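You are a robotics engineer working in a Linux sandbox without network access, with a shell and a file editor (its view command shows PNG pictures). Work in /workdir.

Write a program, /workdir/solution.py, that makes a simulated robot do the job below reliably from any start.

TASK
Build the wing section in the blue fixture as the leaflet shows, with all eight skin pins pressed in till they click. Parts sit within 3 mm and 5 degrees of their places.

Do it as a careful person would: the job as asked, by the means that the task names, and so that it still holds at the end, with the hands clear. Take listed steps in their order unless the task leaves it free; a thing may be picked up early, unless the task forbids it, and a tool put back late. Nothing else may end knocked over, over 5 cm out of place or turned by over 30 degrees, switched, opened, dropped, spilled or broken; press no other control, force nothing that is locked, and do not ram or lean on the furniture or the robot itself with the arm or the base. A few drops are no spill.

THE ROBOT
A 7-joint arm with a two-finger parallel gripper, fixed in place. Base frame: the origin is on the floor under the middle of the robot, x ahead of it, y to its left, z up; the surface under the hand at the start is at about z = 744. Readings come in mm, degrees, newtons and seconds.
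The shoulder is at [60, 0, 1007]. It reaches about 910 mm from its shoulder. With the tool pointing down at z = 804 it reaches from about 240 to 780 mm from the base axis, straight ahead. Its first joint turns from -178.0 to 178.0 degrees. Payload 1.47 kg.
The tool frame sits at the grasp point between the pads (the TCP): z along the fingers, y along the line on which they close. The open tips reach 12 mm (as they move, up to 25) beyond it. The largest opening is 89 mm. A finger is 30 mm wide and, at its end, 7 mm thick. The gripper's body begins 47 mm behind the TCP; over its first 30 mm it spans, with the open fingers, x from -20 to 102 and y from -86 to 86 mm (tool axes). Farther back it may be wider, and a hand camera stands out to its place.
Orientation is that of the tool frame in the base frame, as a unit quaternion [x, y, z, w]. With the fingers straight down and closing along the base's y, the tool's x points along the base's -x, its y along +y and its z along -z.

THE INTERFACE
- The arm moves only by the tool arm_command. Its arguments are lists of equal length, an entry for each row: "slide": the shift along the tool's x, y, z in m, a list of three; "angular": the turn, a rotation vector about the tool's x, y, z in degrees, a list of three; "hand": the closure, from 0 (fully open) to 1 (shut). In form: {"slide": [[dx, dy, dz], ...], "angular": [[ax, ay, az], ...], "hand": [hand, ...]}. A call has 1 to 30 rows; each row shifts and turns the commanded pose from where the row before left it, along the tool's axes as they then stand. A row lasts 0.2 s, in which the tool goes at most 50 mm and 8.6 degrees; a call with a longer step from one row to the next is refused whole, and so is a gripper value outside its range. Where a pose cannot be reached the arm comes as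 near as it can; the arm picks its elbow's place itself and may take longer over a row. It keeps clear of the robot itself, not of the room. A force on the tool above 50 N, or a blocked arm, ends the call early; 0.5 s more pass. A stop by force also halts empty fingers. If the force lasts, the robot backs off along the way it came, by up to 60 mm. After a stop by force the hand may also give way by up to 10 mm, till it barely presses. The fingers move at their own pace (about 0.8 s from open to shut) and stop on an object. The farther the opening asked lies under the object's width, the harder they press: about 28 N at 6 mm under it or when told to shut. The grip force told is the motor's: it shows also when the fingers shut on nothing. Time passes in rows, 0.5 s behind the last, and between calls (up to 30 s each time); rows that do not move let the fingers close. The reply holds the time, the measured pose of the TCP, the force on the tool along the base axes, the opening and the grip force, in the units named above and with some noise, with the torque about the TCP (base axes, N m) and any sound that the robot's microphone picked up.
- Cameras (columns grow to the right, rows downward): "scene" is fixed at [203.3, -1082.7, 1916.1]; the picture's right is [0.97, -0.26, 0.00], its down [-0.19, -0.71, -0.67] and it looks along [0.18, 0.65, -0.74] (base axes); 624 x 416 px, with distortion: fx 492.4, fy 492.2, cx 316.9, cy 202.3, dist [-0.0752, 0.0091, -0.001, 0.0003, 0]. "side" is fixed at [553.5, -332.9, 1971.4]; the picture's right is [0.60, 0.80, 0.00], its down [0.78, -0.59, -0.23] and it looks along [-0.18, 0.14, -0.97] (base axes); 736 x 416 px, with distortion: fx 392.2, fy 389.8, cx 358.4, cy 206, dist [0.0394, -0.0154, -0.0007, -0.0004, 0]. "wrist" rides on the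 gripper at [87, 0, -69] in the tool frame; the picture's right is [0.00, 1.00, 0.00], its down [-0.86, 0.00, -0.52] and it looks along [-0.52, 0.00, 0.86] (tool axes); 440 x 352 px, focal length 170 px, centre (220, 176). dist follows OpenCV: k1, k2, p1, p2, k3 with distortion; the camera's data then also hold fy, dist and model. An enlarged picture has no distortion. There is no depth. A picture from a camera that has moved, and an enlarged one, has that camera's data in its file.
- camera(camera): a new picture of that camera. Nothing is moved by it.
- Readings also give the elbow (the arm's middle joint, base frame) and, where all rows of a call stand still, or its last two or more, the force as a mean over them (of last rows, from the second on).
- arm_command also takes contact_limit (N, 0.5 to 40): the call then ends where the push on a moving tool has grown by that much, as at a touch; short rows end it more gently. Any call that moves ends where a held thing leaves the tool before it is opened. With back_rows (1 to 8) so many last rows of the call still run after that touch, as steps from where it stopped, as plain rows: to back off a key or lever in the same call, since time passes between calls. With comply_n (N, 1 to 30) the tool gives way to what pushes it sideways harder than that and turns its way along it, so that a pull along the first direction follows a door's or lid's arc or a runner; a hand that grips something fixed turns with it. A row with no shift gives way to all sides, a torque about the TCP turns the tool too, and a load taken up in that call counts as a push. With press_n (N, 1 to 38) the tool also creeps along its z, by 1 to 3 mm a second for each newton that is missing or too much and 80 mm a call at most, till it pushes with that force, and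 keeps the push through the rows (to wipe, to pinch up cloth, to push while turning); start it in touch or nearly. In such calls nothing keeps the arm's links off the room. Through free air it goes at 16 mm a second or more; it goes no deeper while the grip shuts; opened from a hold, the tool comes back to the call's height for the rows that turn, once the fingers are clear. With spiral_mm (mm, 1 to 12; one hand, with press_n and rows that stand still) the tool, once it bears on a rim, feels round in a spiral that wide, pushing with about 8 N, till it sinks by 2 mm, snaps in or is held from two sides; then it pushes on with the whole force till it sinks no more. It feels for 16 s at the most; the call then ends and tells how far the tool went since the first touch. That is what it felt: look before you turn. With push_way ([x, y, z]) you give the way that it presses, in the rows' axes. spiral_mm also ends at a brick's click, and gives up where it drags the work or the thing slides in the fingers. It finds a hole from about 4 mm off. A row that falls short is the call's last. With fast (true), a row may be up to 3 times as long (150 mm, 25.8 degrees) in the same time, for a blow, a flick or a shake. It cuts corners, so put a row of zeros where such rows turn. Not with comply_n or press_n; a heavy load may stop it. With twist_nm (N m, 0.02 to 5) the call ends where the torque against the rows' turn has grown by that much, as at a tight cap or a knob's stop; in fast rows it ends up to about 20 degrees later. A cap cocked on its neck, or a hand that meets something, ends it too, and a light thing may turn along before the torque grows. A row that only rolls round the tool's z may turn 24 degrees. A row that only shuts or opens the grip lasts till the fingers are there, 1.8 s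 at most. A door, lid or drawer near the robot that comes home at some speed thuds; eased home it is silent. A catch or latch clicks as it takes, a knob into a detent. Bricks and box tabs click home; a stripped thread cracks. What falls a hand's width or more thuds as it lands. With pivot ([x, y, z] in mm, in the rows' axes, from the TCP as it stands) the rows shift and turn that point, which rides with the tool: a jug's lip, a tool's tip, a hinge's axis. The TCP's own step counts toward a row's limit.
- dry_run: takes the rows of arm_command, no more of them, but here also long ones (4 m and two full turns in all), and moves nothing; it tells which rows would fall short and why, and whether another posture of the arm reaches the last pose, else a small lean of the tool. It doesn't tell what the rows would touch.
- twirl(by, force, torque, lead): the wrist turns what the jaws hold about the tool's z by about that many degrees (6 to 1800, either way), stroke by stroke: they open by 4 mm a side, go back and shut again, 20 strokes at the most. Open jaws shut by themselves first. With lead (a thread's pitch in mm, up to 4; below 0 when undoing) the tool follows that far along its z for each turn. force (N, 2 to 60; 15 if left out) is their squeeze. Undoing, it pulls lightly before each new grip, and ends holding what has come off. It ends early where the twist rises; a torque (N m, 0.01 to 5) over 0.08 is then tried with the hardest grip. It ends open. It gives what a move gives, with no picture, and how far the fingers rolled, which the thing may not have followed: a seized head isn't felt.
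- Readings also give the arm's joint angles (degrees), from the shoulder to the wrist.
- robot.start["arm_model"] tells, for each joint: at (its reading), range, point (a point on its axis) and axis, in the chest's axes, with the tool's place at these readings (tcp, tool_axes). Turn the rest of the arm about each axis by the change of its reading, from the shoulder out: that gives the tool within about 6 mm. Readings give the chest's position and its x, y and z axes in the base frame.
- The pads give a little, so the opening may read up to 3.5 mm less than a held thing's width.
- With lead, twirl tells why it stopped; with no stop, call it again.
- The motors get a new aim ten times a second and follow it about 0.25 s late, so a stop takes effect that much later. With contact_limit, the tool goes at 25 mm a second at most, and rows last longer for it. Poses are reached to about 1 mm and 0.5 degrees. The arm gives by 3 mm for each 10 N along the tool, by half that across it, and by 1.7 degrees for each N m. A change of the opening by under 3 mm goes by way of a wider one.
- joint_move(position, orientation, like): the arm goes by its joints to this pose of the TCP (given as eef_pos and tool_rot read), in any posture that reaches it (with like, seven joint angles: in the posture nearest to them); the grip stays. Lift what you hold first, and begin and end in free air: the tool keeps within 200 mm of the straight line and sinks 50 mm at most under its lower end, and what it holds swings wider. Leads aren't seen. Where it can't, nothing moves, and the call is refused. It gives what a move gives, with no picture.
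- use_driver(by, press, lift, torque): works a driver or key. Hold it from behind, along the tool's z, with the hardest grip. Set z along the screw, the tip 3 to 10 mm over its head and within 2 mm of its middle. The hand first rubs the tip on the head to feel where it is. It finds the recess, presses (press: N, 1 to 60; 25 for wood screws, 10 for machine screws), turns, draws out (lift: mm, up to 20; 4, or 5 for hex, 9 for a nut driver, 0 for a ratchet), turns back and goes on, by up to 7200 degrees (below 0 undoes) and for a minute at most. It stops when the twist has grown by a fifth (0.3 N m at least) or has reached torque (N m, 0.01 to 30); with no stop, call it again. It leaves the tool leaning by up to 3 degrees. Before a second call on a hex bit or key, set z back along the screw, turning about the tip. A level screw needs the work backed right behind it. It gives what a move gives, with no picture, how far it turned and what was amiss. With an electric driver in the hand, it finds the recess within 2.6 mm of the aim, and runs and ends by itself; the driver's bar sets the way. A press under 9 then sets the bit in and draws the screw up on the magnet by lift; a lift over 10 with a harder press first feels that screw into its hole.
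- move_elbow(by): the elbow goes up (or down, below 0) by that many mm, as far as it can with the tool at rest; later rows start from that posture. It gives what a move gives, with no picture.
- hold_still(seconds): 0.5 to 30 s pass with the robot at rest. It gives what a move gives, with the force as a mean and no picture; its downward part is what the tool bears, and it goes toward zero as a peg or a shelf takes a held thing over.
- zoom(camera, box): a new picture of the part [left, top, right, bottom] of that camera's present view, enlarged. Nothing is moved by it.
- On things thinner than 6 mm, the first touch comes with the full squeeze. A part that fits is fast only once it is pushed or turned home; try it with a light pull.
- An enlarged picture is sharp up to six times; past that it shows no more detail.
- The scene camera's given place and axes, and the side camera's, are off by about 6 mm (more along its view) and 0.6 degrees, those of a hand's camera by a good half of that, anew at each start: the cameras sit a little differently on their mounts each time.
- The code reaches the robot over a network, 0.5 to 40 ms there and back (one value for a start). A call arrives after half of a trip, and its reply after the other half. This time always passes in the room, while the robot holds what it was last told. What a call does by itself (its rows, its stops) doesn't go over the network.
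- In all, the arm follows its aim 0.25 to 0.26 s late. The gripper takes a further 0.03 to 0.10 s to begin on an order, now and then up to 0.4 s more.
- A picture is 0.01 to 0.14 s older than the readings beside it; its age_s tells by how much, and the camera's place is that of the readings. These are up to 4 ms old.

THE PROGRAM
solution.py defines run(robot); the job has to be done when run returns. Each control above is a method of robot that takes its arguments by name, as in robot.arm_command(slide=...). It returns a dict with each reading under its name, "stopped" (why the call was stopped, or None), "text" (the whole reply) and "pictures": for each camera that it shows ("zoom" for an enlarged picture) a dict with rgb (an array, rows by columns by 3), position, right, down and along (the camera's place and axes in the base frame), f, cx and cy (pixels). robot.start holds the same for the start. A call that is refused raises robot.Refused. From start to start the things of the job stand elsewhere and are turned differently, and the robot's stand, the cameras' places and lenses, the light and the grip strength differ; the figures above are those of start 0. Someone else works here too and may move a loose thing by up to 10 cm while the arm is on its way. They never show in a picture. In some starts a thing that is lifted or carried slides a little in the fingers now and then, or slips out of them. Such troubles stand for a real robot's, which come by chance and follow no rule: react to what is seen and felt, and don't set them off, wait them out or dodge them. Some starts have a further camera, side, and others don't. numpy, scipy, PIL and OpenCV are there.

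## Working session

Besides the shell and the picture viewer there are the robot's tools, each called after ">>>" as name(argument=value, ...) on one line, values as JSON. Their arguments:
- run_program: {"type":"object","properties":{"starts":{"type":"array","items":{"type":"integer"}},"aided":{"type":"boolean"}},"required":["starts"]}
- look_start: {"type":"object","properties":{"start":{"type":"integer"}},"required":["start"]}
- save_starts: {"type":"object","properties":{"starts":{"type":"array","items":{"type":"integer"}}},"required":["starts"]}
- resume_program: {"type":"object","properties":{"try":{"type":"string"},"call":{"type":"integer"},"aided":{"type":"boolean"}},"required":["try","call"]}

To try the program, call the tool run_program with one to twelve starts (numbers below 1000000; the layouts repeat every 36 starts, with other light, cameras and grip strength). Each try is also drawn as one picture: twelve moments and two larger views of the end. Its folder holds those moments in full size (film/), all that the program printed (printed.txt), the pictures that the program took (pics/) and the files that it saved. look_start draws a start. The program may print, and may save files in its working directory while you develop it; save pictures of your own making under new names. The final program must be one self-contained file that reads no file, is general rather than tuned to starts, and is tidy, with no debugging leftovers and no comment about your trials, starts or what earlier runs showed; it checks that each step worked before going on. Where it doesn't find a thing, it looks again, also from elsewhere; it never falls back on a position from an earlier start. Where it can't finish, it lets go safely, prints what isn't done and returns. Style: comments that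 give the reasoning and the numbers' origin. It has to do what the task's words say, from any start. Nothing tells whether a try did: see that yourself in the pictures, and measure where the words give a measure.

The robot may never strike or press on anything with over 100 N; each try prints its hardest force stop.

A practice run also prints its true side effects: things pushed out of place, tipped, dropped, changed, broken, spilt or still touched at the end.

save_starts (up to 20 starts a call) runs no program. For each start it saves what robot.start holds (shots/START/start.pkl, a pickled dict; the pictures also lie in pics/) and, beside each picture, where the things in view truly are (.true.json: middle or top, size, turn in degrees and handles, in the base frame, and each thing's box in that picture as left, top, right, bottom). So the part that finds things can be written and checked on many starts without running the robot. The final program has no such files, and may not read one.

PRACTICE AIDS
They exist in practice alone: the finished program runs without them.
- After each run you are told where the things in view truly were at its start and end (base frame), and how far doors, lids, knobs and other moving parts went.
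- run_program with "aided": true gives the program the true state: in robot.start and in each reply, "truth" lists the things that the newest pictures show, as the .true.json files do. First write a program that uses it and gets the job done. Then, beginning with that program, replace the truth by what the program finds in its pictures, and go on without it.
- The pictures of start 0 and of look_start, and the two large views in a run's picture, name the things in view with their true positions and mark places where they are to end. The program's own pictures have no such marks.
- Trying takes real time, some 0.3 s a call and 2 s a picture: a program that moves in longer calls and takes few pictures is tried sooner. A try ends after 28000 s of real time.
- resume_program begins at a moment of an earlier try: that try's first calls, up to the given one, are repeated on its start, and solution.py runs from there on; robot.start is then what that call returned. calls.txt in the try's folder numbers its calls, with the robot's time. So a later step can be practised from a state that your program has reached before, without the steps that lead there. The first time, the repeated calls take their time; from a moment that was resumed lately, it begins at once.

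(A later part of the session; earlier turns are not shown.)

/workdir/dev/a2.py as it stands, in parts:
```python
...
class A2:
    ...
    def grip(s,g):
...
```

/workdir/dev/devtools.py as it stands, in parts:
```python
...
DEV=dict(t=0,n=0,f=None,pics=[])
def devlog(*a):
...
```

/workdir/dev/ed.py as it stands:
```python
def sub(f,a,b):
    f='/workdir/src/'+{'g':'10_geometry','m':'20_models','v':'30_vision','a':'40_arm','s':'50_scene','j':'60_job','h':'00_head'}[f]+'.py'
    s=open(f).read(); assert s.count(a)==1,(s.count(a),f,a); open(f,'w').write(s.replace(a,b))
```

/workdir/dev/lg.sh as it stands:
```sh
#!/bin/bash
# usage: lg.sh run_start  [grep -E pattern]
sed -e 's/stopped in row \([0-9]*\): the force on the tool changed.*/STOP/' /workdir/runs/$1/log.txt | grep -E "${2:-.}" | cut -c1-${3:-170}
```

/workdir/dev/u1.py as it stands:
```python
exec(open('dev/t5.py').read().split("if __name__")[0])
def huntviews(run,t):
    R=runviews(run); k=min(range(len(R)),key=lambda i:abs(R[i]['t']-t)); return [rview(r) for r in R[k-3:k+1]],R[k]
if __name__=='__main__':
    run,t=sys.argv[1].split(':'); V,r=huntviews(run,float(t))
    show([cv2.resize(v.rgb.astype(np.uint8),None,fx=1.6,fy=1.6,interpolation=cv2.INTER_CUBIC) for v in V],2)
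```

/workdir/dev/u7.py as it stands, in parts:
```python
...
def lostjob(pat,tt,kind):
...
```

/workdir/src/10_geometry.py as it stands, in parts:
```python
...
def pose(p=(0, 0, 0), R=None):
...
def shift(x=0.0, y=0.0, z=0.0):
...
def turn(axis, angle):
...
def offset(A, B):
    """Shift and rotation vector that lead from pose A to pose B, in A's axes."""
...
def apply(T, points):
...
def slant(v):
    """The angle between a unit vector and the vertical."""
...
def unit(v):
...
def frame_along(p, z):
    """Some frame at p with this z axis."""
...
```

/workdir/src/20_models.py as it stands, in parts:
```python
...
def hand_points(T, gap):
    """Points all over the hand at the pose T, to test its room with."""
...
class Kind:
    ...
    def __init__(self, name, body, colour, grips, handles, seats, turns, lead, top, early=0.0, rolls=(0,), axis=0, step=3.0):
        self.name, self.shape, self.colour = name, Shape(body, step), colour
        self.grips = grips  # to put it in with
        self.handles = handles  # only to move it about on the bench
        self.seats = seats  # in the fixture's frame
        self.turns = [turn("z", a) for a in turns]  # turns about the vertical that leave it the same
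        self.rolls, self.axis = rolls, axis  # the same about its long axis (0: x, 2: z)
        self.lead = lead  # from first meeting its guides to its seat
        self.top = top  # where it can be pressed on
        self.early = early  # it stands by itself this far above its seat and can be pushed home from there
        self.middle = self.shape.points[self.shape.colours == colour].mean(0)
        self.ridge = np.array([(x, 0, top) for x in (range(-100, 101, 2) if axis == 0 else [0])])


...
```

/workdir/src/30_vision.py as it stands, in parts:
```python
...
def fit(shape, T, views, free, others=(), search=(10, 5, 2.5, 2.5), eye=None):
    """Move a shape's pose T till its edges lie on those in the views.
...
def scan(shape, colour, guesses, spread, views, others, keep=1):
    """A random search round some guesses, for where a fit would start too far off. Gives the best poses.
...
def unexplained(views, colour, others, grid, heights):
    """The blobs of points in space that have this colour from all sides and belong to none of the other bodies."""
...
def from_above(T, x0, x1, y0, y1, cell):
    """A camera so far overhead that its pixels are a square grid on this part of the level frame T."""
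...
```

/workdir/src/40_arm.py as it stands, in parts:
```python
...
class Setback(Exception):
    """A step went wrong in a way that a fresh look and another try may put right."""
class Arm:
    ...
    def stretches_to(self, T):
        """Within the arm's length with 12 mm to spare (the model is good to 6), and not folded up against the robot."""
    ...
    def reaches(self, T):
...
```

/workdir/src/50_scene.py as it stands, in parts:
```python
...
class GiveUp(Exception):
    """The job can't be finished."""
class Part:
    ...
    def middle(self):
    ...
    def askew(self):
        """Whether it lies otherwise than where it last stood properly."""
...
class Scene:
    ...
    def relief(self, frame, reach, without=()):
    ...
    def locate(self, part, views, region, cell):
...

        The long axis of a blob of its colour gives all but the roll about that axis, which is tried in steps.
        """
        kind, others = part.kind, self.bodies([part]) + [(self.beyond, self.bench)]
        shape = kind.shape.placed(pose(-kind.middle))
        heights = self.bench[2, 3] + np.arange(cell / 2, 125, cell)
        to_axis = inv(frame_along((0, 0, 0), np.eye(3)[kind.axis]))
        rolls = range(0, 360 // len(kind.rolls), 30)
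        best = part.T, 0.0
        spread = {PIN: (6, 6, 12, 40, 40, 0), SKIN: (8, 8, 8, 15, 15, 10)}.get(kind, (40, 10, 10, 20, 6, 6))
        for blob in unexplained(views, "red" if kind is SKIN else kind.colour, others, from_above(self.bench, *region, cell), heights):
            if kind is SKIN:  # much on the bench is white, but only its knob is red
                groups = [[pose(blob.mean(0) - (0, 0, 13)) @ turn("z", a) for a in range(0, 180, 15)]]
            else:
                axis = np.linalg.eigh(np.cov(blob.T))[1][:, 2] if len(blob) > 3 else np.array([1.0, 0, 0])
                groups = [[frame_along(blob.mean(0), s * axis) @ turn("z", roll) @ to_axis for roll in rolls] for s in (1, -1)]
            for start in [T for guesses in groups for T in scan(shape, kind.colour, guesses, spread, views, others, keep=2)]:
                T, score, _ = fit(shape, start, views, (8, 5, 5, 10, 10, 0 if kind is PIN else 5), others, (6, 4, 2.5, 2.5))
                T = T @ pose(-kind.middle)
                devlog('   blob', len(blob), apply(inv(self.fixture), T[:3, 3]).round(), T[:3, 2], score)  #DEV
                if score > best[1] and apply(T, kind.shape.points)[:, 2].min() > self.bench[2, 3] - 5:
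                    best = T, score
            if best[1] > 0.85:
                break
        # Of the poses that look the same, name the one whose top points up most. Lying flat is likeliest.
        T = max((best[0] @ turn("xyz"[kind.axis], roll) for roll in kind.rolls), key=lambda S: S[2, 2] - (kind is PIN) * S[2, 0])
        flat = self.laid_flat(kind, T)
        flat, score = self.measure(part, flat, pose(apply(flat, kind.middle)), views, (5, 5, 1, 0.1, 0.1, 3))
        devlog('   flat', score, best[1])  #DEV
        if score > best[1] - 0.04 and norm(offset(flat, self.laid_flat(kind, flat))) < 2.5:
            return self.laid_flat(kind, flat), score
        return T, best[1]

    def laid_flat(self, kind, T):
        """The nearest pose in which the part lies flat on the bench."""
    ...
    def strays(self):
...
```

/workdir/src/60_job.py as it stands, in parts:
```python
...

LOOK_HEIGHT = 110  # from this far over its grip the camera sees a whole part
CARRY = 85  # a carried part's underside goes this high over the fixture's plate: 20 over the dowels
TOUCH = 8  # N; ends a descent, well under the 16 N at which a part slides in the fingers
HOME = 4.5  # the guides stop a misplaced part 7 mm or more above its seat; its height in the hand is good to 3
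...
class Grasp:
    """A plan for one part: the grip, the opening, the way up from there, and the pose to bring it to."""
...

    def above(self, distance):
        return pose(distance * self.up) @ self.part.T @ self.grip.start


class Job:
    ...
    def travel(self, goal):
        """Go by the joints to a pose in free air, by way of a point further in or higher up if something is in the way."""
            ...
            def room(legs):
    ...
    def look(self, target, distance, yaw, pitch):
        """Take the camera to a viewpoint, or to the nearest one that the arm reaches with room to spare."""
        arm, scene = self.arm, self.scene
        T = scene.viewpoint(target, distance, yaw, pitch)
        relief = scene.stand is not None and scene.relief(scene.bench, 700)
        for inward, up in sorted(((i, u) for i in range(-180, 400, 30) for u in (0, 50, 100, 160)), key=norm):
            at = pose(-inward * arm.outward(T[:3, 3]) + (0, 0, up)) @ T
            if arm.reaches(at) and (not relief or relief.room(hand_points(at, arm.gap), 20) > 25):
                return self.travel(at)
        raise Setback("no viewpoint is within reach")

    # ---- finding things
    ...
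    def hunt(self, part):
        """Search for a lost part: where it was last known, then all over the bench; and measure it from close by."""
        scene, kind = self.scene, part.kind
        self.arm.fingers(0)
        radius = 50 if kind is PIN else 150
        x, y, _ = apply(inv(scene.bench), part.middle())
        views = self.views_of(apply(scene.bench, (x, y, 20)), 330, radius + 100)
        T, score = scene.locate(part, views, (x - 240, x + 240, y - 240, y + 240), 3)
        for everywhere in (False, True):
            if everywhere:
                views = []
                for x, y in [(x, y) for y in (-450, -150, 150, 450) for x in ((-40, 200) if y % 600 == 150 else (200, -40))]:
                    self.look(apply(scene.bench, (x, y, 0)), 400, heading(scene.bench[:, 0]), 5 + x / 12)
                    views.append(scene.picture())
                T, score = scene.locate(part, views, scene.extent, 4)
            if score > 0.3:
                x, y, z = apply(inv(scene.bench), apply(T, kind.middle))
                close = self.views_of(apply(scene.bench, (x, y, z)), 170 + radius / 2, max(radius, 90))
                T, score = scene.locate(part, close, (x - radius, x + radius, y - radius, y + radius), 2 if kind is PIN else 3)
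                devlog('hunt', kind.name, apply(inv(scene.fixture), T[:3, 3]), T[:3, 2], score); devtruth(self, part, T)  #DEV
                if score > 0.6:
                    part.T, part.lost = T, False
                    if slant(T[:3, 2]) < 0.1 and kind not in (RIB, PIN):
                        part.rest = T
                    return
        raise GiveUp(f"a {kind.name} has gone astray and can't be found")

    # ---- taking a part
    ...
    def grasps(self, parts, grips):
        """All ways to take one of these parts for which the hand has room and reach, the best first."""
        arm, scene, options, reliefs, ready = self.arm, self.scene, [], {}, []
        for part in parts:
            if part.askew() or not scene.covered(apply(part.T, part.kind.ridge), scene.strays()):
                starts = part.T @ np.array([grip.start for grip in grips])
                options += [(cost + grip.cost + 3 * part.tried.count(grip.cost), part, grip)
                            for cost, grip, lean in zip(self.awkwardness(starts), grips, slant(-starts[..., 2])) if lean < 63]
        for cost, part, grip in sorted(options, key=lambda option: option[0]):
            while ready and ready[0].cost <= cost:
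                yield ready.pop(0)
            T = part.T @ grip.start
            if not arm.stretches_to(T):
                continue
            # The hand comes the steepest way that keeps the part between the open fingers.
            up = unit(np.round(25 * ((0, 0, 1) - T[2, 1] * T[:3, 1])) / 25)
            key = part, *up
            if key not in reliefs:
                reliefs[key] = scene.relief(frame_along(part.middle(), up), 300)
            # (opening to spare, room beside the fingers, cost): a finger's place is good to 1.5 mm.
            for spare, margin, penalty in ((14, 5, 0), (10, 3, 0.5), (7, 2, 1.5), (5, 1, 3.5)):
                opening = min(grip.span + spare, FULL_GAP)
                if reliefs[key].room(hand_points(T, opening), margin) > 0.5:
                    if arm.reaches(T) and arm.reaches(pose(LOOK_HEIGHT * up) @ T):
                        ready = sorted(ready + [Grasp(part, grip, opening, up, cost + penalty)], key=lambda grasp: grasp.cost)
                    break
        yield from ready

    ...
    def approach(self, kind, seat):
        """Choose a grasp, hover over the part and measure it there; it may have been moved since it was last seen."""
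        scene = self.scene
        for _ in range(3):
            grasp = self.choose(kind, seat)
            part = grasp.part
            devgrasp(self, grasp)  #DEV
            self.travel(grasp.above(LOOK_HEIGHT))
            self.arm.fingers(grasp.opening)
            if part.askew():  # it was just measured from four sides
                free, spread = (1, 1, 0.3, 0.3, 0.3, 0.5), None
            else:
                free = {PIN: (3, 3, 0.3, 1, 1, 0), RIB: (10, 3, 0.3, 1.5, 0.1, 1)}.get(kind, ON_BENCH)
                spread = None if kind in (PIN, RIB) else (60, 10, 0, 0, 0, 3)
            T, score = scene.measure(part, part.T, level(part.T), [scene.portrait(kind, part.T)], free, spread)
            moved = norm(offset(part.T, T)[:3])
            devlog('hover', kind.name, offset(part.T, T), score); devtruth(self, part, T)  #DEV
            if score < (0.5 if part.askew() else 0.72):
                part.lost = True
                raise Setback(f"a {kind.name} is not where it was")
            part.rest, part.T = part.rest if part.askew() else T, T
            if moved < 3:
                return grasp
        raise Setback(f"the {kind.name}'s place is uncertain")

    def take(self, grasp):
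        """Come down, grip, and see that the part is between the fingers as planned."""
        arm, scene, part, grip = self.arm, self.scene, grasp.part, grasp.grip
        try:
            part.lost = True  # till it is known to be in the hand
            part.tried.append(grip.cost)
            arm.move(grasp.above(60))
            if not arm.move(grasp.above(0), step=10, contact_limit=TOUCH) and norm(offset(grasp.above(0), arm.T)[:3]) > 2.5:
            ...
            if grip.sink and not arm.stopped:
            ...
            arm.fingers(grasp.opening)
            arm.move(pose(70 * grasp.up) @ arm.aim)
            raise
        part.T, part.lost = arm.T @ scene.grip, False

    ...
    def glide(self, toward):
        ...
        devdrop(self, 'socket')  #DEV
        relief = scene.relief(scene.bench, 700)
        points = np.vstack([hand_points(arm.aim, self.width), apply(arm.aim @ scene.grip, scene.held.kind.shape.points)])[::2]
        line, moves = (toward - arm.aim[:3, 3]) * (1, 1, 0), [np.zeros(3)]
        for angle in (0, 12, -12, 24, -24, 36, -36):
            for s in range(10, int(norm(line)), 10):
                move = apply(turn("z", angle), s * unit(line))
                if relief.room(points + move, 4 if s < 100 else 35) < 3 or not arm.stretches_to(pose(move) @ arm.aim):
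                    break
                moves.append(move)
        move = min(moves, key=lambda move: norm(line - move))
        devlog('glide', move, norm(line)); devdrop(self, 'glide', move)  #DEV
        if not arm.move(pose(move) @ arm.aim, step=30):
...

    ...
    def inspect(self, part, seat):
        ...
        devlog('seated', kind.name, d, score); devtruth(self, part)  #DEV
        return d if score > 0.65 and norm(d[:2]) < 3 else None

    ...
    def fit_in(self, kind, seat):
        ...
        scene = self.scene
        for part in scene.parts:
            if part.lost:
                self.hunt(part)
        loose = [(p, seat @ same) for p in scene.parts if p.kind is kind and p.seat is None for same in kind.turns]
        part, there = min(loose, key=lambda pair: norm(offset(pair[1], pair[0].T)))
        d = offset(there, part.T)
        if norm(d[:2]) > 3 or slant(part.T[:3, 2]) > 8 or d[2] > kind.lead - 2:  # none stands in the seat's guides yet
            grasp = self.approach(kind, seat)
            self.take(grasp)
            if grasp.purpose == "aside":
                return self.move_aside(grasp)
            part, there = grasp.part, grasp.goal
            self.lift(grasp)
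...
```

View /workdir/pics/s1.png

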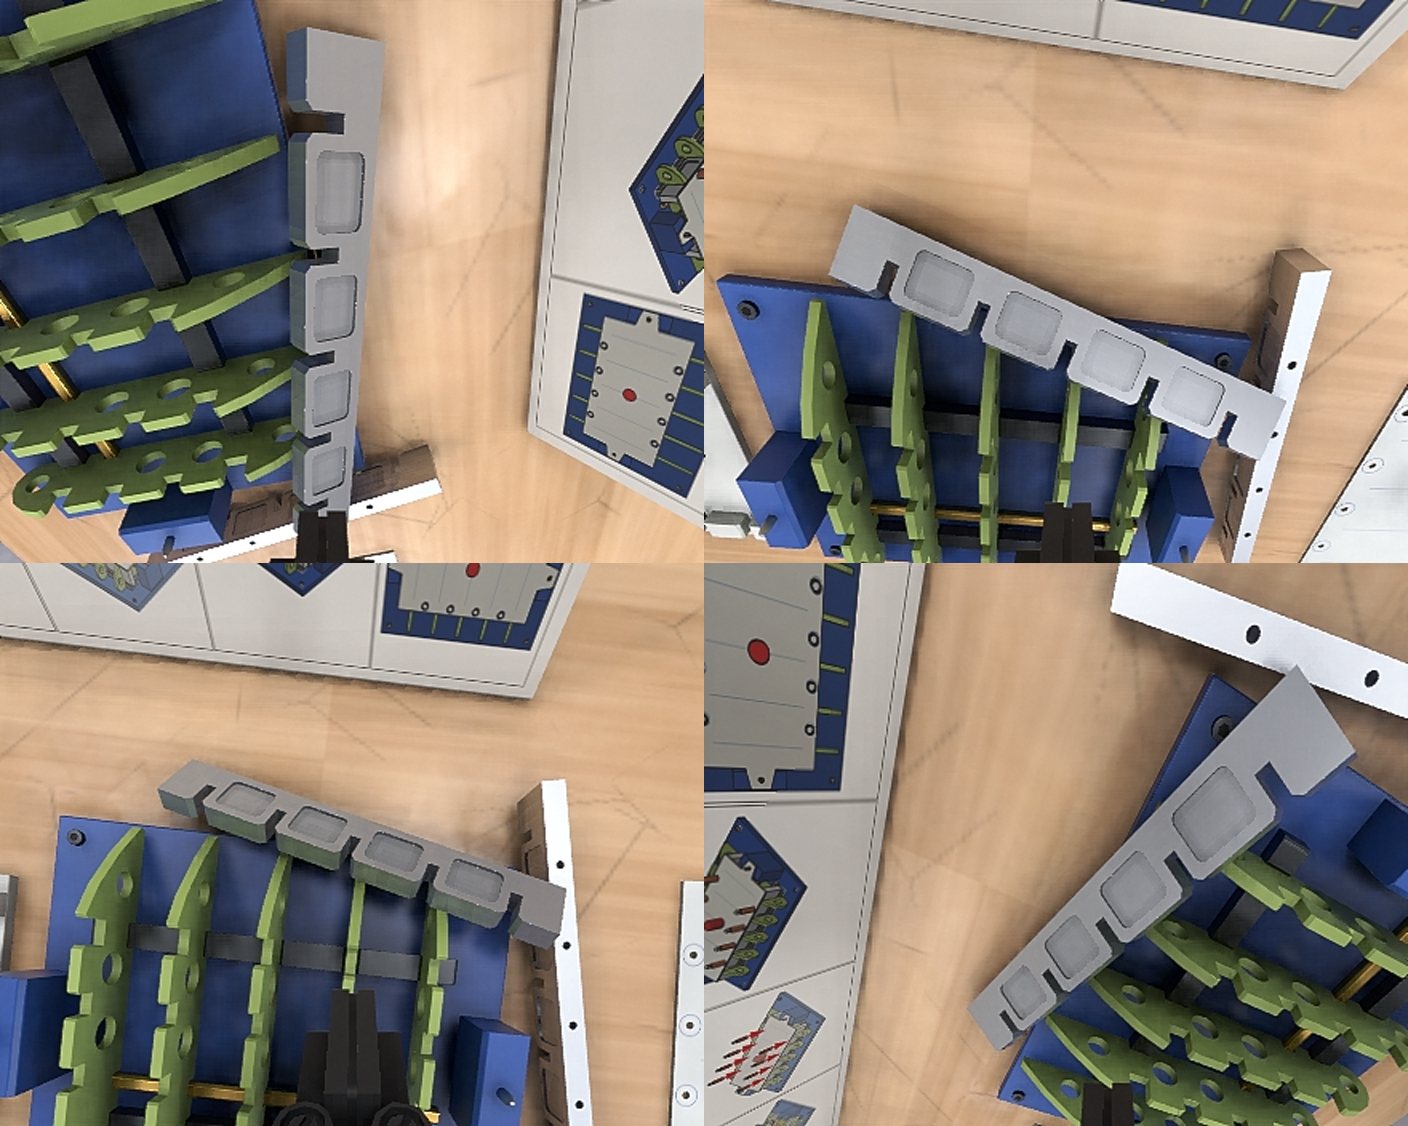

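```bash
cd /workdir; cat > dev/scores.py <<'E'
import glob,sys,numpy as np,collections
D=collections.defaultdict(list)
for pat in sys.argv[1:]:
  for f in sorted(glob.glob(f'runs/{pat}*/log.txt')):
    kind=None
    for l in open(f):
        w=l.split()
        if w[1] in('plan','ASIDE','STAND'): kind=w[2]
        if w[1] in('seated','hover','hunt'): D[w[1],w[2]].append(float(w[-1]))
        if w[1]=='hold': D['hold',kind].append(float(w[-1]))
        if w[1]=='calib': D['calib',''].append(float(w[6]))
for k in sorted(D): v=np.sort(D[k]); print(k,len(v),v[:6],np.percentile(v,[10,50,90]).round(2))
E
python3 dev/scores.py 012 013 014; cat > /tmp/a.py <<'E'
exec(open('dev/u7.py').read().rsplit('if __name__',1)[0])
job,sc,part,close=lostjob('014_start121',226.1,'spar'); print(sc.fixture[:3,3],part.T)
arm=job.arm
for g in SPAR.handles:
    T=part.T@g.start
    if slant(-T[:3,2])<63:
        up = unit(np.round(25 * ((0, 0, 1) - T[2, 1] * T[:3, 1])) / 25); rel=sc.relief(frame_along(part.middle(), up), 300)
        print(g.T[:3,3].round(),g.drag,round(slant(-T[:3,2])),arm.stretches_to(T),arm.reaches(T),arm.reaches(pose(110*up)@T),round(rel.room(hand_points(T,g.span+5),1),1))
E
python3 /tmp/a.py | head -50
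```

```text
('calib', '') 72 [0.81 0.83 0.83 0.83 0.83 0.84] [0.84 0.86 0.88]
('hold', 'pin') 231 [0.44 0.45 0.45 0.46 0.46 0.46] [0.51 0.59 0.69]
('hold', 'rib') 842 [0.61 0.62 0.64 0.67 0.7  0.71] [0.82 0.88 0.93]
('hold', 'skin') 42 [0.86 0.92 0.93 0.93 0.94 0.94] [0.94 0.96 0.97]
('hold', 'spar') 137 [0.83 0.84 0.87 0.89 0.89 0.89] [0.91 0.99 1.  ]
('hold', 'stringer') 91 [0.8  0.81 0.83 0.83 0.83 0.84] [0.87 0.96 0.99]
('hover', 'pin') 119 [0.68 0.68 0.69 0.72 0.73 0.74] [0.76 0.83 0.86]
('hover', 'rib') 312 [0.81 0.81 0.84 0.85 0.85 0.85] [0.9  0.92 0.95]
('hover', 'skin') 16 [0.97 0.98 0.98 0.98 0.99 0.99] [0.98 0.99 0.99]
('hover', 'spar') 68 [0.   0.73 0.77 0.8  0.86 0.87] [0.91 0.99 1.  ]
('hover', 'stringer') 37 [0.89 0.89 0.9  0.9  0.91 0.91] [0.91 0.98 0.99]
('hunt', 'pin') 40 [0.   0.51 0.59 0.61 0.63 0.63] [0.63 0.71 0.79]
('hunt', 'rib') 137 [0.43 0.55 0.74 0.75 0.76 0.76] [0.78 0.83 0.88]
('hunt', 'skin') 4 [0.57 0.79 0.94 0.95] [0.64 0.86 0.95]
('hunt', 'spar') 32 [0.29 0.3  0.58 0.59 0.62 0.64] [0.59 0.82 0.89]
('hunt', 'stringer') 11 [0.86 0.88 0.88 0.89 0.9  0.9 ] [0.88 0.9  0.97]
('seated', 'pin') 136 [0.61 0.61 0.62 0.63 0.71 0.75] [0.78 0.82 0.85]
('seated', 'rib') 271 [0.82 0.82 0.83 0.83 0.83 0.84] [0.87 0.9  0.92]
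('seated', 'skin') 16 [0.95 0.97 0.97 0.97 0.97 0.97] [0.97 0.97 0.98]
('seated', 'spar') 55 [0.77 0.77 0.78 0.78 0.79 0.79] [0.79 0.92 0.97]
('seated', 'stringer') 44 [0.86 0.86 0.87 0.87 0.88 0.88] [0.88 0.92 0.94]
[499.77 104.98 751.23] [[  0.26   0.57   0.78 614.12]
 [  0.95  -0.02  -0.3   67.72]
 [ -0.15   0.82  -0.55 783.57]
 [  0.     0.     0.     1.  ]]
[ 0. 18. 18.] False 35 False False False 2.7
[10. 23. 18.] False 47 False False False -224.7
[-10.  23.  18.] False 36 True True False 2.7
[-0. 18. 18.] False 35 False False False 2.7
[-10.  23.  18.] False 36 True True False 2.7
[10. 23. 18.] False 47 False False False -224.7
[24. 18. 18.] False 35 False False False 5.0
[34. 23. 18.] False 47 False False False -254.7
[14. 23. 18.] False 36 True True False 14.9
[24. 18. 18.] False 35 False False False 5.0
[14. 23. 18.] False 36 True True False 14.9
[34. 23. 18.] False 47 False False False -254.7
[-24.  18.  18.] False 35 False False False 2.7
[-14.  23.  18.] False 47 False False False -108.9
[-34.  23.  18.] False 36 True True False 10.7
[-24.  18.  18.] False 35 False False False 2.7
[-34.  23.  18.] False 36 True True False 10.7
[-14.  23.  18.] False 47 False False False -108.9
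[48. 18. 18.] False 35 False False False 5.0
[58. 23. 18.] False 47 False False False -289.6
[38. 23. 18.] False 36 True True False 5.3
[48. 18. 18.] False 35 False False False 5.0
[38. 23. 18.] False 36 True True False 5.3
[58. 23. 18.] False 47 False False False -289.6
[-48.  18.  18.] False 35 False False False 1.4
[-38.  23.  18.] False 47 False False False -67.8
[-58.  23.  18.] False 36 True True False 1.2
[-48.  18.  18.] False 35 False False False 1.4
[-58.  23.  18.] False 36 True True False 1.2
[-38.  23.  18.] False 47 False False False -67.8
[-124.   18.   18.] True 35 True True False -6.5
[-114.   23.   18.] True 47 False False False -6.4
[-134.   23.   18.] True 36 True True False 0.8
[-124.   18.   18.] True 35 True True False -6.5
[-134.   23.   18.] True 36 True True False 0.8
[-114.   23.   18.] True 47 False False False -6.4
[-110.   18.   18.] True 35 True True False -6.2
[-100.   23.   18.] True 47 False False False 0.7
[-120.   23.   18.] True 36 True True False -3.8
[-110.   18.   18.] True 35 True True False -6.2
[-120.   23.   18.] True 36 True True False -3.8
[-100.   23.   18.] True 47 False False False 0.7
[-90.  18.  18.] True 35 True True False 16.2
[-80.  23.  18.] True 47 False False False 11.6
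[-100.   23.   18.] True 36 True True False 13.3
[-90.  18.  18.] True 35 True True False 16.2
```

```bash
cd /workdir; dev/lg.sh 014_start108 "calib|bench" 170;  dev/lg.sh 014_start108 "." 170 | awk '$1>=771' | head -30; python3 dev/u1.py 014_start108:788
```

```text
14.1 calib 399.28 -92.83 747.6 -0.01 0.85 -2.25 -0.04 -3.42 -0.18 -0.13 -0.04 86.48 0.16 -69. 1.04 0.28 -0.2 
14.1 bench -202.5 377.5 -612.5 582.5 
31.0 calib 399.68 -94.85 752.05 0.01 0.87 0.24 1.39 -8.02 -0.12 -0.15 -0.03 86.77 -0.11 -69.01 0.77 0.04 -0.33 
771.2 DROP pin lift -125. -153. 119  
772.1  TEXT 'heard: thud' 
773.2 SETBACK the pin slipped out of the fingers
787.5  blob 160 -192. -86. -24  0.49 0.13 0.86 0.57
787.5  blob 160 -180. -98. 11  -0.07 0.7 -0.71 0.61
787.5  flat 0.04 0.00
813.1  blob 11 -180. -79. -4  -0.65 -0.7 -0.29 0.64
813.1  blob 11 -196. -97. -10  0.68 0.71 0.2 0.63
813.1  flat 0.62 0.63
829.4 REFUSED 257.41 -232.01 932.89 
837.6  blob 553 -189. -89. -26  0.37 0.27 0.89 0.47
837.6  blob 553 -175. -89. 11  -0.55 -0.11 -0.82 0.47
837.6  flat 0.00 0.00
837.6 hunt pin -124.34 -153.63 1.9 -0. 0. 1  0.00
837.6  truth-est -39.83 -79.6 -19.45 -36.00 90
```

View /workdir/pics/s1.png

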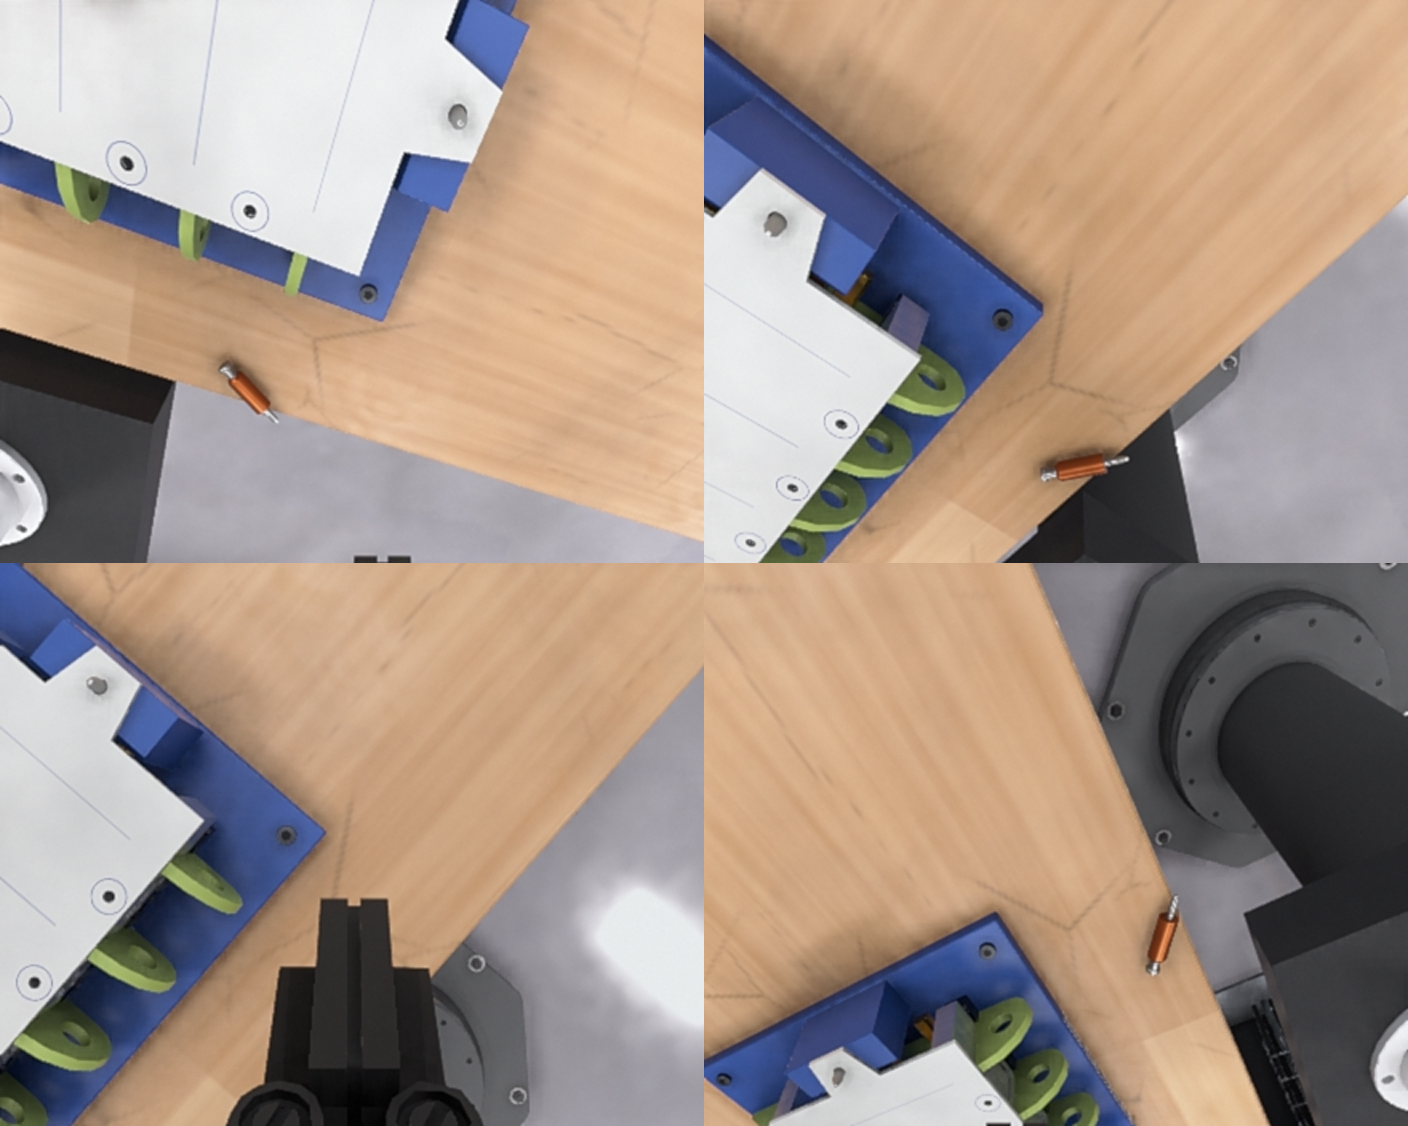

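```bash
cd /workdir; dev/lg.sh 014_start114 "." 170 | awk '$1>=234 && $1<=310' | grep -v blob | head -40;  dev/lg.sh 014_start112 "." 170 | awk '$1>=241 && $1<=312' | grep -v blob | head -40
```

```text
234.9  flat 0.82 0.81
234.9 hunt spar -47.01 -204.74 -4.95 0.31 -0.95 0. 0.82
234.9  truth-est 0.44 0.2 0.57 -162.00 90
234.9 ASIDE spar -47. -205. -5  grip 0. 18. 18  z 0. -1. 0  w 36 roll 0 slant 0 open 50 cost 0.20 carry -0. 189. 17  
250.6 hover spar 0.35 0.27 0.29 -0.07 -0.03 -0.1 0.91
250.6  truth-est 0.1 -0.09 0.29 -162.00 90
255.6 SETBACK the fingers met something on the way down to a spar
266.4  flat 0.87 0.83
287.1  flat 0.84 0.76
287.1 hunt spar -75.91 -195.36 -4.95 0.33 -0.94 -0. 0.84
287.1  truth-est 0.14 0.2 -0.03 -161.00 90
287.1 ASIDE spar -76. -195. -5  grip 24. 18. 18  z 0. -1. 0  w 36 roll 0 slant 0 open 50 cost 1.20 carry -0. 189. 17  
301.1 hover spar 0.08 0.33 0. -0.08 0.02 -0.12 0.92
301.1  truth-est 0.05 -0.15 -0.03 -161.00 90
306.6 grasped 35.80 0.2 1.7 1.5 -0.49 -0. 0.53 0. -0.12 -0. 
306.6 hold -0.32 0.11 -0.73 -0.01 0.15 -0. 0.91
306.6  truth-est 0.23 -0.75 0.04 -160.00 90
241.1  flat 0.42 0.85
241.1 hunt rib 8.28 265.29 12.7 0.71 -0.7 0. 0.85
241.1  truth-est 1.67 -0.39 0.05 129.00 90
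241.1 plan rib 8. 265. 13  grip 0. -24. 57  z -0. 0.5 -0.9 w 27.20 roll 0 slant 60 open 32 cost 13.26
250.4 hover rib 0.14 -0.1 0.38 0.02 0.07 0.11 0.87
250.4  truth-est 1.5 -0.3 -0.31 129.00 90
255.6 SETBACK the fingers met something on the way down to a rib
267.9  flat 0.43 0.86
283.5  flat 0.42 0.84
283.5 hunt rib 8.36 265.32 13.44 0.71 -0.71 -0.01 0.84
283.5  truth-est 1.75 0.1 0.09 129.00 90
283.5 STAND rib 8. 265. 13  grip 0. -26. 54  z -0. 0.6 -0.8 w 27.20 roll 0 slant 50 open 32 cost 12.58 carry -10. 197. -4  
292.8 hover rib 0.57 0.03 0.37 -0.02 -0.02 0.19 0.93
292.8  truth-est 1.18 0.02 -0.29 129.00 90
299.1 grasped 27.40 -0.3 0.1 -0.8 -1.31 0. 1.4 0. 0.04 0. 
299.1 hold 1.33 -0.35 -0.48 -0.06 -0.76 -0.04 0.89
299.1  truth-est 1.41 0.09 -0.15 136.00 90
302.2 route 2 32.53
307.9 hold 0.13 -0. -0.15 -0.05 -0.18 -0.07 0.77
307.9  truth-est 1.57 0.13 0. -45.00 0
```

```bash
cd /workdir; cp -r src old/src_0500; cat > /tmp/e.py <<'E'
exec(open('dev/ed.py').read())
sub('j','''    def above(self, distance):
        return pose(distance * self.up) @ self.part.T @ self.grip.start
''','''    def above(self, distance):
        """The tool's pose on its way to the grip: slanted only for the last stretch, which saves reach."""
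        return pose(min(distance, RUN_UP) * self.up) @ shift(z=max(distance - RUN_UP, 0)) @ self.part.T @ self.grip.start
''')
sub('j','''LOOK_HEIGHT = 110  # from this far over its grip the camera sees a whole part
''','''LOOK_HEIGHT = 110  # from this far over its grip the camera sees a whole part
RUN_UP = 60  # this far back from a grip the open fingers are clear of the part
''')
sub('j','''                    if arm.reaches(T) and arm.reaches(pose(LOOK_HEIGHT * up) @ T):
                        ready = sorted(ready + [Grasp(part, grip, opening, up, cost + penalty)], key=lambda grasp: grasp.cost)
''','''                    grasp = Grasp(part, grip, opening, up, cost + penalty)
                    if all(arm.reaches(grasp.above(distance)) for distance in (0, RUN_UP, LOOK_HEIGHT)):
                        ready = sorted(ready + [grasp], key=lambda grasp: grasp.cost)
''')
sub('j','arm.move(grasp.above(60))','arm.move(grasp.above(RUN_UP))')
sub('j','''            arm.move(pose(70 * grasp.up) @ arm.aim)
''','''            arm.move(pose(RUN_UP * grasp.up) @ arm.aim)
''')
sub('j','''                return self.travel(at)
        raise Setback("no viewpoint is within reach")
''','''                return self.travel(at)
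''')
sub('j','''        """Take the camera to a viewpoint, or to the nearest one that the arm reaches with room to spare."""''',
'''        """Take the camera to a viewpoint, or to the nearest one that the arm reaches with room to spare (if any)."""''')
sub('j','''        x, y, _ = apply(inv(scene.bench), part.middle())
        views = self.views_of''','''        x, y = np.clip(apply(inv(scene.bench), part.middle())[:2], scene.extent[::2], scene.extent[1::2])
        views = self.views_of''')
sub('j','''                if score > 0.6:
''','''                if score > kind.proof:
''')
sub('j','''        raise GiveUp(f"a {kind.name} has gone astray and can't be found")
''','''        print(f"A {kind.name} has gone astray and can't be found")
        scene.parts.remove(part)
''')
sub('j','''            if score < (0.5 if part.askew() else 0.72):''','''            if score < kind.proof + (-0.1 if part.askew() else 0.1):''')
sub('j','''return d if score > 0.65 and norm(d[:2]) < 3 else None''','''return d if score > kind.proof and norm(d[:2]) < 3 else None''')
sub('m','''        self.middle = self.shape''','''        self.proof = 0.5 if axis else 0.6  # a fit that scores more is real; a pin's few edge points score less
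        self.middle = self.shape''')
sub('j','''        for part in scene.parts:
            if part.lost:
                self.hunt(part)
        loose = [(p, seat @ same) for p in scene.parts if p.kind is kind and p.seat is None for same in kind.turns]
''','''        for part in [p for p in scene.parts if p.lost]:
            self.hunt(part)
        loose = [(p, seat @ same) for p in scene.parts if p.kind is kind and p.seat is None for same in kind.turns]
        if not loose:
            raise GiveUp(f"there is no {kind.name} left")
''')
sub('j','''            grasp = self.approach(kind, seat)
            self.take(grasp)
''','''            grasp = self.approach(kind, seat)
            for stray in scene.strays():  # it may lean on the part that is taken now
                stray.lost |= norm(stray.middle() - grasp.part.middle()) < 2.5 * kind.shape.points.max() and stray is not grasp.part
            self.take(grasp)
''')
sub('j','''        relief = scene.relief(scene.bench, 700)
        points = np.vstack([hand_points(arm.aim, self.width), apply(arm.aim @ scene.grip, scene.held.kind.shape.points)])[::2]
        line, moves = (toward - arm.aim[:3, 3]) * (1, 1, 0), [np.zeros(3)]
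        for angle in (0, 12, -12, 24, -24, 36, -36):
            for s in range(10, int(norm(line)), 10):
                move = apply(turn("z", angle), s * unit(line))
                if relief.room(points + move, 4 if s < 100 else 35) < 3 or not arm.stretches_to(pose(move) @ arm.aim):
                    break
                moves.append(move)
        move = min(moves, key=lambda move: norm(line - move))
''','''        relief = scene.relief(scene.bench, 700)
        points = np.vstack([hand_points(arm.aim, self.width), apply(arm.aim @ scene.grip, scene.held.kind.shape.points)])[::2]
        line, move = (toward - arm.aim[:3, 3]) * (1, 1, 0), np.zeros(3)
        for s in range(10, int(norm(line)), 10):
            step = s * unit(line)
            if relief.room(points + step, 4 if s < 100 else 35) < 3 or not arm.stretches_to(pose(step) @ arm.aim):
                break
            move = step
''')
sub('s','''        best = part.T, 0.0
        spread =''','''        spread =''')
sub('s','''        for blob in unexplained(views, "red" if kind is SKIN else kind.colour, others, from_above(self.bench, *region, cell), heights):
            if kind is SKIN:''','''
        def tried(start):
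            T, score, _ = fit(shape, start, views, (8, 5, 5, 10, 10, 0 if kind is PIN else 5), others, (6, 4, 2.5, 2.5))
            T = T @ pose(-kind.middle)
            devlog('   blob', apply(inv(self.fixture), T[:3, 3]).round(), T[:3, 2], score)  #DEV
            sunk = apply(T, kind.shape.points)[:, 2].min() < self.bench[2, 3] - 5
            return score * (not sunk) - 0.1 * (kind is PIN and T[2, 2] < -0.7), T  # a pin hardly stands on its head

        found = [tried(T @ pose(kind.middle)) for T in (part.T, part.rest)]
        for blob in unexplained(views, "red" if kind is SKIN else kind.colour, others, from_above(self.bench, *region, cell), heights):
            if kind is SKIN:''')
sub('s','''            for start in [T for guesses in groups for T in scan(shape, kind.colour, guesses, spread, views, others, keep=2)]:
                T, score, _ = fit(shape, start, views, (8, 5, 5, 10, 10, 0 if kind is PIN else 5), others, (6, 4, 2.5, 2.5))
                T = T @ pose(-kind.middle)
                devlog('   blob', len(blob), apply(inv(self.fixture), T[:3, 3]).round(), T[:3, 2], score)  #DEV
                if score > best[1] and apply(T, kind.shape.points)[:, 2].min() > self.bench[2, 3] - 5:
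                    best = T, score
            if best[1] > 0.85:
                break
''','''            if kind is PIN:  # so small a blob may be too round to show an axis
                groups += [[pose(blob.mean(0)) @ turn("z", a + half) @ turn("y", 90) for a in range(0, 180, 20)] for half in (0, 180)]
            found += [tried(T) for guesses in groups for T in scan(shape, kind.colour, guesses, spread, views, others, keep=2)]
            if max(score for score, _ in found) > 0.85:
                break
        best, T = max(found, key=lambda pair: pair[0])
''')
sub('s','''        T = max((best[0] @ turn(''','''        T = max((T @ turn(''')
sub('s','''        devlog('   flat', score, best[1])  #DEV
        if score > best[1] - 0.04 and norm(offset(flat, self.laid_flat(kind, flat))) < 2.5:
            return self.laid_flat(kind, flat), score
        return T, best[1]
''','''        devlog('   flat', score, best)  #DEV
        if score > best - 0.04 and norm(offset(flat, self.laid_flat(kind, flat))) < 2.5 and abs(flat[2, kind.axis]) < 0.1:
            return self.laid_flat(kind, flat), score
        return T, best
''')
E
python3 /tmp/e.py; export OMP_NUM_THREADS=1 OPENBLAS_NUM_THREADS=1; (python3 dev/hunts.py 014 spar > /tmp/h1.txt &  python3 dev/hunts.py 014 pin > /tmp/h2.txt; wait); cut -c1-200 /tmp/h1.txt /tmp/h2.txt
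```

```text
014_start108 233.2 spar old [  14. -221.  -12.] [0. 0. 1.] 0.89 truth -0.29 0.2 -0.05 0.00 0 | new [  14. -221.  -12.] [0. 0. 1.] 0.89 10.9s
014_start110 229.8 spar old [ -54. -174.  -12.] [ 0. -0.  1.] 0.93 truth -0.47 -0.43 -0.04 -4.00 0 | new [ -19. -226.  -12.] [-0.  0.  1.] 0.89 10.7s
014_start110 307.0 spar old [ -19. -226.  -12.] [ 0. -0.  1.] 0.9 truth 0.3 0.24 -0.04 2.00 0 | new [ -19. -226.  -12.] [ 0. -0.  1.] 0.9 4.7s
014_start111 233.8 spar old [  82. -211.   -5.] [-0.1  1.   0. ] 0.84 truth 0.54 -0.39 -0.53 8.00 90 | new [  82. -211.   -5.] [-0.14  0.99 -0.  ] 0.84 10.7s
014_start111 298.1 spar old [ -0. 196.  24.] [-0. -0. -1.] 0.67 truth 0.11 -10.99 -10.66 0.00 90 | new [ -0. 189.  17.] [-0.    1.    0.01] 0.84 10.9s
014_start112 427.6 spar old [ -41. -225.   -5.] [-0.6  0.8  0. ] 0.86 truth -0.48 -0.16 -0.88 40.00 90 | new [ -41. -225.   -5.] [-0.64  0.77  0.  ] 0.87 10.0s
014_start112 478.1 spar old [ -20. -247.   -5.] [-0.6  0.8 -0. ] 0.85 truth 0.04 0.16 -0.35 40.00 90 | new [ -20. -247.   -5.] [-0.64  0.77 -0.  ] 0.85 10.9s
014_start112 546.3 spar old [ 57. 201. 147.] [-0.5 -0.7 -0.5] 0.29 truth -71.59 41.32 97.67 45.00 90 | new [  0. 189.  18.] [-0.71  0.71  0.03] 0.8 10.7s
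014_start112 615.6 spar old [-93. 103. -12.] [-0. -0.  1.] 0.3 truth 103.41 -92.71 11.21 45.00 90 | new [ -0. 189.  17.] [-0.71  0.71 -0.  ] 0.87 4.4s
014_start113 227.3 spar old [ -57. -241.  -12.] [-0.  0.  1.] 0.86 truth -0.52 -0.33 0.28 -170.00 0 | new [ -57. -241.  -12.] [-0.  0.  1.] 0.86 10.0s
014_start114 234.9 spar old [ -47. -205.   -5.] [ 0.3 -1.   0. ] 0.82 truth 0.44 0.2 0.57 -162.00 90 | new [ -47. -205.   -5.] [ 0.31 -0.95  0.  ] 0.82 10.6s
014_start114 287.1 spar old [ -76. -195.   -5.] [ 0.3 -0.9 -0. ] 0.84 truth 0.14 0.2 -0.03 -161.00 90 | new [ -76. -195.   -5.] [ 0.33 -0.94 -0.  ] 0.84 10.0s
014_start114 384.8 spar old [  1. 186.  -5.] [-0.  1.  0.] 0.58 truth 0.31 22.2 3.1 0.00 90 | new [  0. 189.  17.] [-0.    1.   -0.01] 0.84 11.1s
014_start115 235.4 spar old [   4. -233.  -12.] [0. 0. 1.] 0.88 truth 0.29 0.11 -0.51 0.00 0 | new [   4. -233.  -12.] [-0.  0.  1.] 0.88 10.1s
014_start121 226.1 spar old [114. -37.  32.] [ 0.8 -0.3 -0.6] 0.85 truth 0.46 -0.24 -0.21 75.00 124 | new [114. -37.  32.] [ 0.78 -0.3  -0.55] 0.85 4.9s
014_start122 227.9 spar old [  32. -219.  -12.] [-0. -0.  1.] 0.88 truth -0.56 0.09 0.22 43.00 0 | new [  32. -219.  -12.] [ 0. -0.  1.] 0.89 11.3s
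014_start123 232.0 spar old [  42. -219.  -12.] [-0.  0.  1.] 0.87 truth 0.26 0.24 0.58 14.00 0 | new [  42. -219.  -12.] [-0.  0.  1.] 0.87 11.1s
014_start108 537.9 pin old [ 157. -227.   -6.] [ 0.2  1.  -0. ] 0.78 truth 0. 0.4 -0.25 -13.00 90 | new [ 157. -227.   -6.] [0.22 0.98 0.  ] 0.78 6.5s
014_start108 591.6 pin old [ 158. -235.   -6.] [ 0.1  1.  -0. ] 0.79 truth 0. -0.49 -0.14 176.00 90 | new [ 158. -235.   -6.] [ 0.07  1.   -0.  ] 0.79 6.8s
014_start108 679.3 pin old [  21. -460.   13.] [ 0.4 -0.4  0.9] 0.77 truth -0. 0.11 0.34 23.00 31 | new [  21. -460.   13.] [ 0.36 -0.37  0.86] 0.79 7.6s
014_start108 837.6 pin old [-124. -154.    2.] [-0.  0.  1.] 0.0 truth -39.83 -79.6 -19.45 -36.00 90 | new [-124. -154.  120.] [-0. -0.  1.] 0.0 0.7s
014_start109 455.5 pin old [ -47. -198.   -6.] [ 0.9 -0.4  0. ] 0.75 truth -0.14 -0.12 -0.07 65.00 90 | new [ -47. -198.   -6.] [ 0.9  -0.43 -0.  ] 0.75 7.8s
014_start109 548.0 pin old [  38. -337.   -6.] [-0.8 -0.6 -0. ] 0.78 truth -0.14 0.33 0.07 124.00 90 | new [  38. -337.   -6.] [-0.83 -0.56 -0.  ] 0.79 6.9s
014_start110 664.3 pin old [ -15. -248.   -6.] [ 1.  -0.1 -0. ] 0.81 truth -0.01 -0.6 -0.79 84.00 90 | new [ -15. -248.   -6.] [ 0.99 -0.11  0.  ] 0.81 6.6s
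014_start110 784.1 pin old [  59. -258.   -6.] [ 0.6 -0.8  0. ] 0.76 truth -0.01 -0.45 -0.54 34.00 90 | new [  59. -258.   -6.] [ 0.56 -0.83  0.  ] 0.76 6.6s
014_start110 839.6 pin old [  48. -257.   -6.] [ 0.4 -0.9 -0. ] 0.73 truth -0.01 -0.52 -0.65 24.00 90 | new [  48. -257.   -6.] [ 0.41 -0.91  0.  ] 0.73 6.7s
014_start113 596.4 pin old [ -10. -315.   -6.] [ 0.8 -0.5  0. ] 0.66 truth -0.33 0.69 -0.12 57.00 90 | new [ -10. -315.   -6.] [ 0.84 -0.54 -0.  ] 0.66 6.9s
014_start113 657.3 pin old [   3. -316.   -6.] [-0.5 -0.9  0. ] 0.71 truth -0.33 0.09 -0.14 -31.00 90 | new [   3. -316.   -6.] [-0.51 -0.86  0.  ] 0.71 6.2s
014_start115 571.9 pin old [  52. -458.    8.] [-0.2 -0.2  1. ] 0.71 truth -0.49 0.67 1.21 6.00 16 | new [  52. -458.    8.] [-0.16 -0.2   0.97] 0.71 7.3s
014_start115 661.2 pin old [  88. -455.   10.] [-0.3  0.3  0.9] 0.73 truth 88.45 101.66 34.83 0.00 0 | new [  88. -455.   10.] [-0.28  0.27  0.92] 0.73 5.3s
014_start115 782.3 pin old [ 126. -457.    2.] [0. 0. 1.] 0.65 truth -150.06 -155.66 5.09 0.00 0 | new [ 125. -456.    5.] [ 0.02 -0.02  1.  ] 0.67 5.5s
014_start120 670.6 pin old [  85. -397.   -6.] [1.  0.2 0. ] 0.76 truth -71.08 265.94 -200.35 90.00 1 | new [  85. -397.   -6.] [ 0.97  0.24 -0.  ] 0.75 6.8s
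014_start120 735.1 pin old [ 117. -411.   -6.] [-0.9 -0.4  0. ] 0.79 truth -71.08 -297.97 159.41 90.00 1 | new [ 117. -411.   -6.] [-0.91 -0.41 -0.  ] 0.79 6.2s
014_start120 806.5 pin old [-61. -72.  57.] [-0.  0.  1.] 0.74 truth 48.25 -1.18 -2.36 45.00 0 | new [-61. -72.  57.] [-0.02  0.02  1.  ] 0.74 7.4s
014_start120 840.3 pin old [-61. -72.  57.] [-0.  0.  1.] 0.76 truth 48.01 -3.42 -2.7 45.00 0 | new [-61. -72.  57.] [-0.01  0.01  1.  ] 0.77 7.6s
014_start120 874.7 pin old [-60. -68.  83.] [ 0.1 -0.1 -1. ] 0.51 truth 46.55 -6.09 0.01 45.00 0 | new [-61. -72.  57.] [-0.01  0.01  1.  ] 0.77 7.6s
014_start122 516.4 pin old [-108. -373.   -6.] [-0.6 -0.8 -0. ] 0.77 truth -0.27 0.02 -0.66 -40.00 90 | new [-108. -373.   -6.] [-0.65 -0.76  0.  ] 0.76 7.5s
014_start122 620.7 pin old [115. -15.   6.] [-0.8 -0.7  0. ] 0.59 truth -0.56 -0.8 -0.19 -50.00 90 | new [115. -15.   6.] [-0.75 -0.66  0.01] 0.6 7.3s
014_start122 668.9 pin old [116. -15.   6.] [-0.8 -0.6  0. ] 0.63 truth -0.32 -0.58 -0.08 -50.00 90 | new [116. -15.   6.] [-0.76 -0.65 -0.02] 0.59 7.3s
014_start122 791.6 pin old [  89. -297.   -6.] [1.  0.3 0. ] 0.79 truth -0.27 0.13 0.33 105.00 90 | new [  89. -297.   -6.] [0.96 0.27 0.  ] 0.79 7.1s
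014_start122 854.5 pin old [ 117. -289.   -6.] [-0.6 -0.8 -0. ] 0.77 truth -0.27 -0.06 0.33 -41.00 90 | new [ 117. -289.   -6.] [-0.65 -0.76  0.  ] 0.77 7.2s
```

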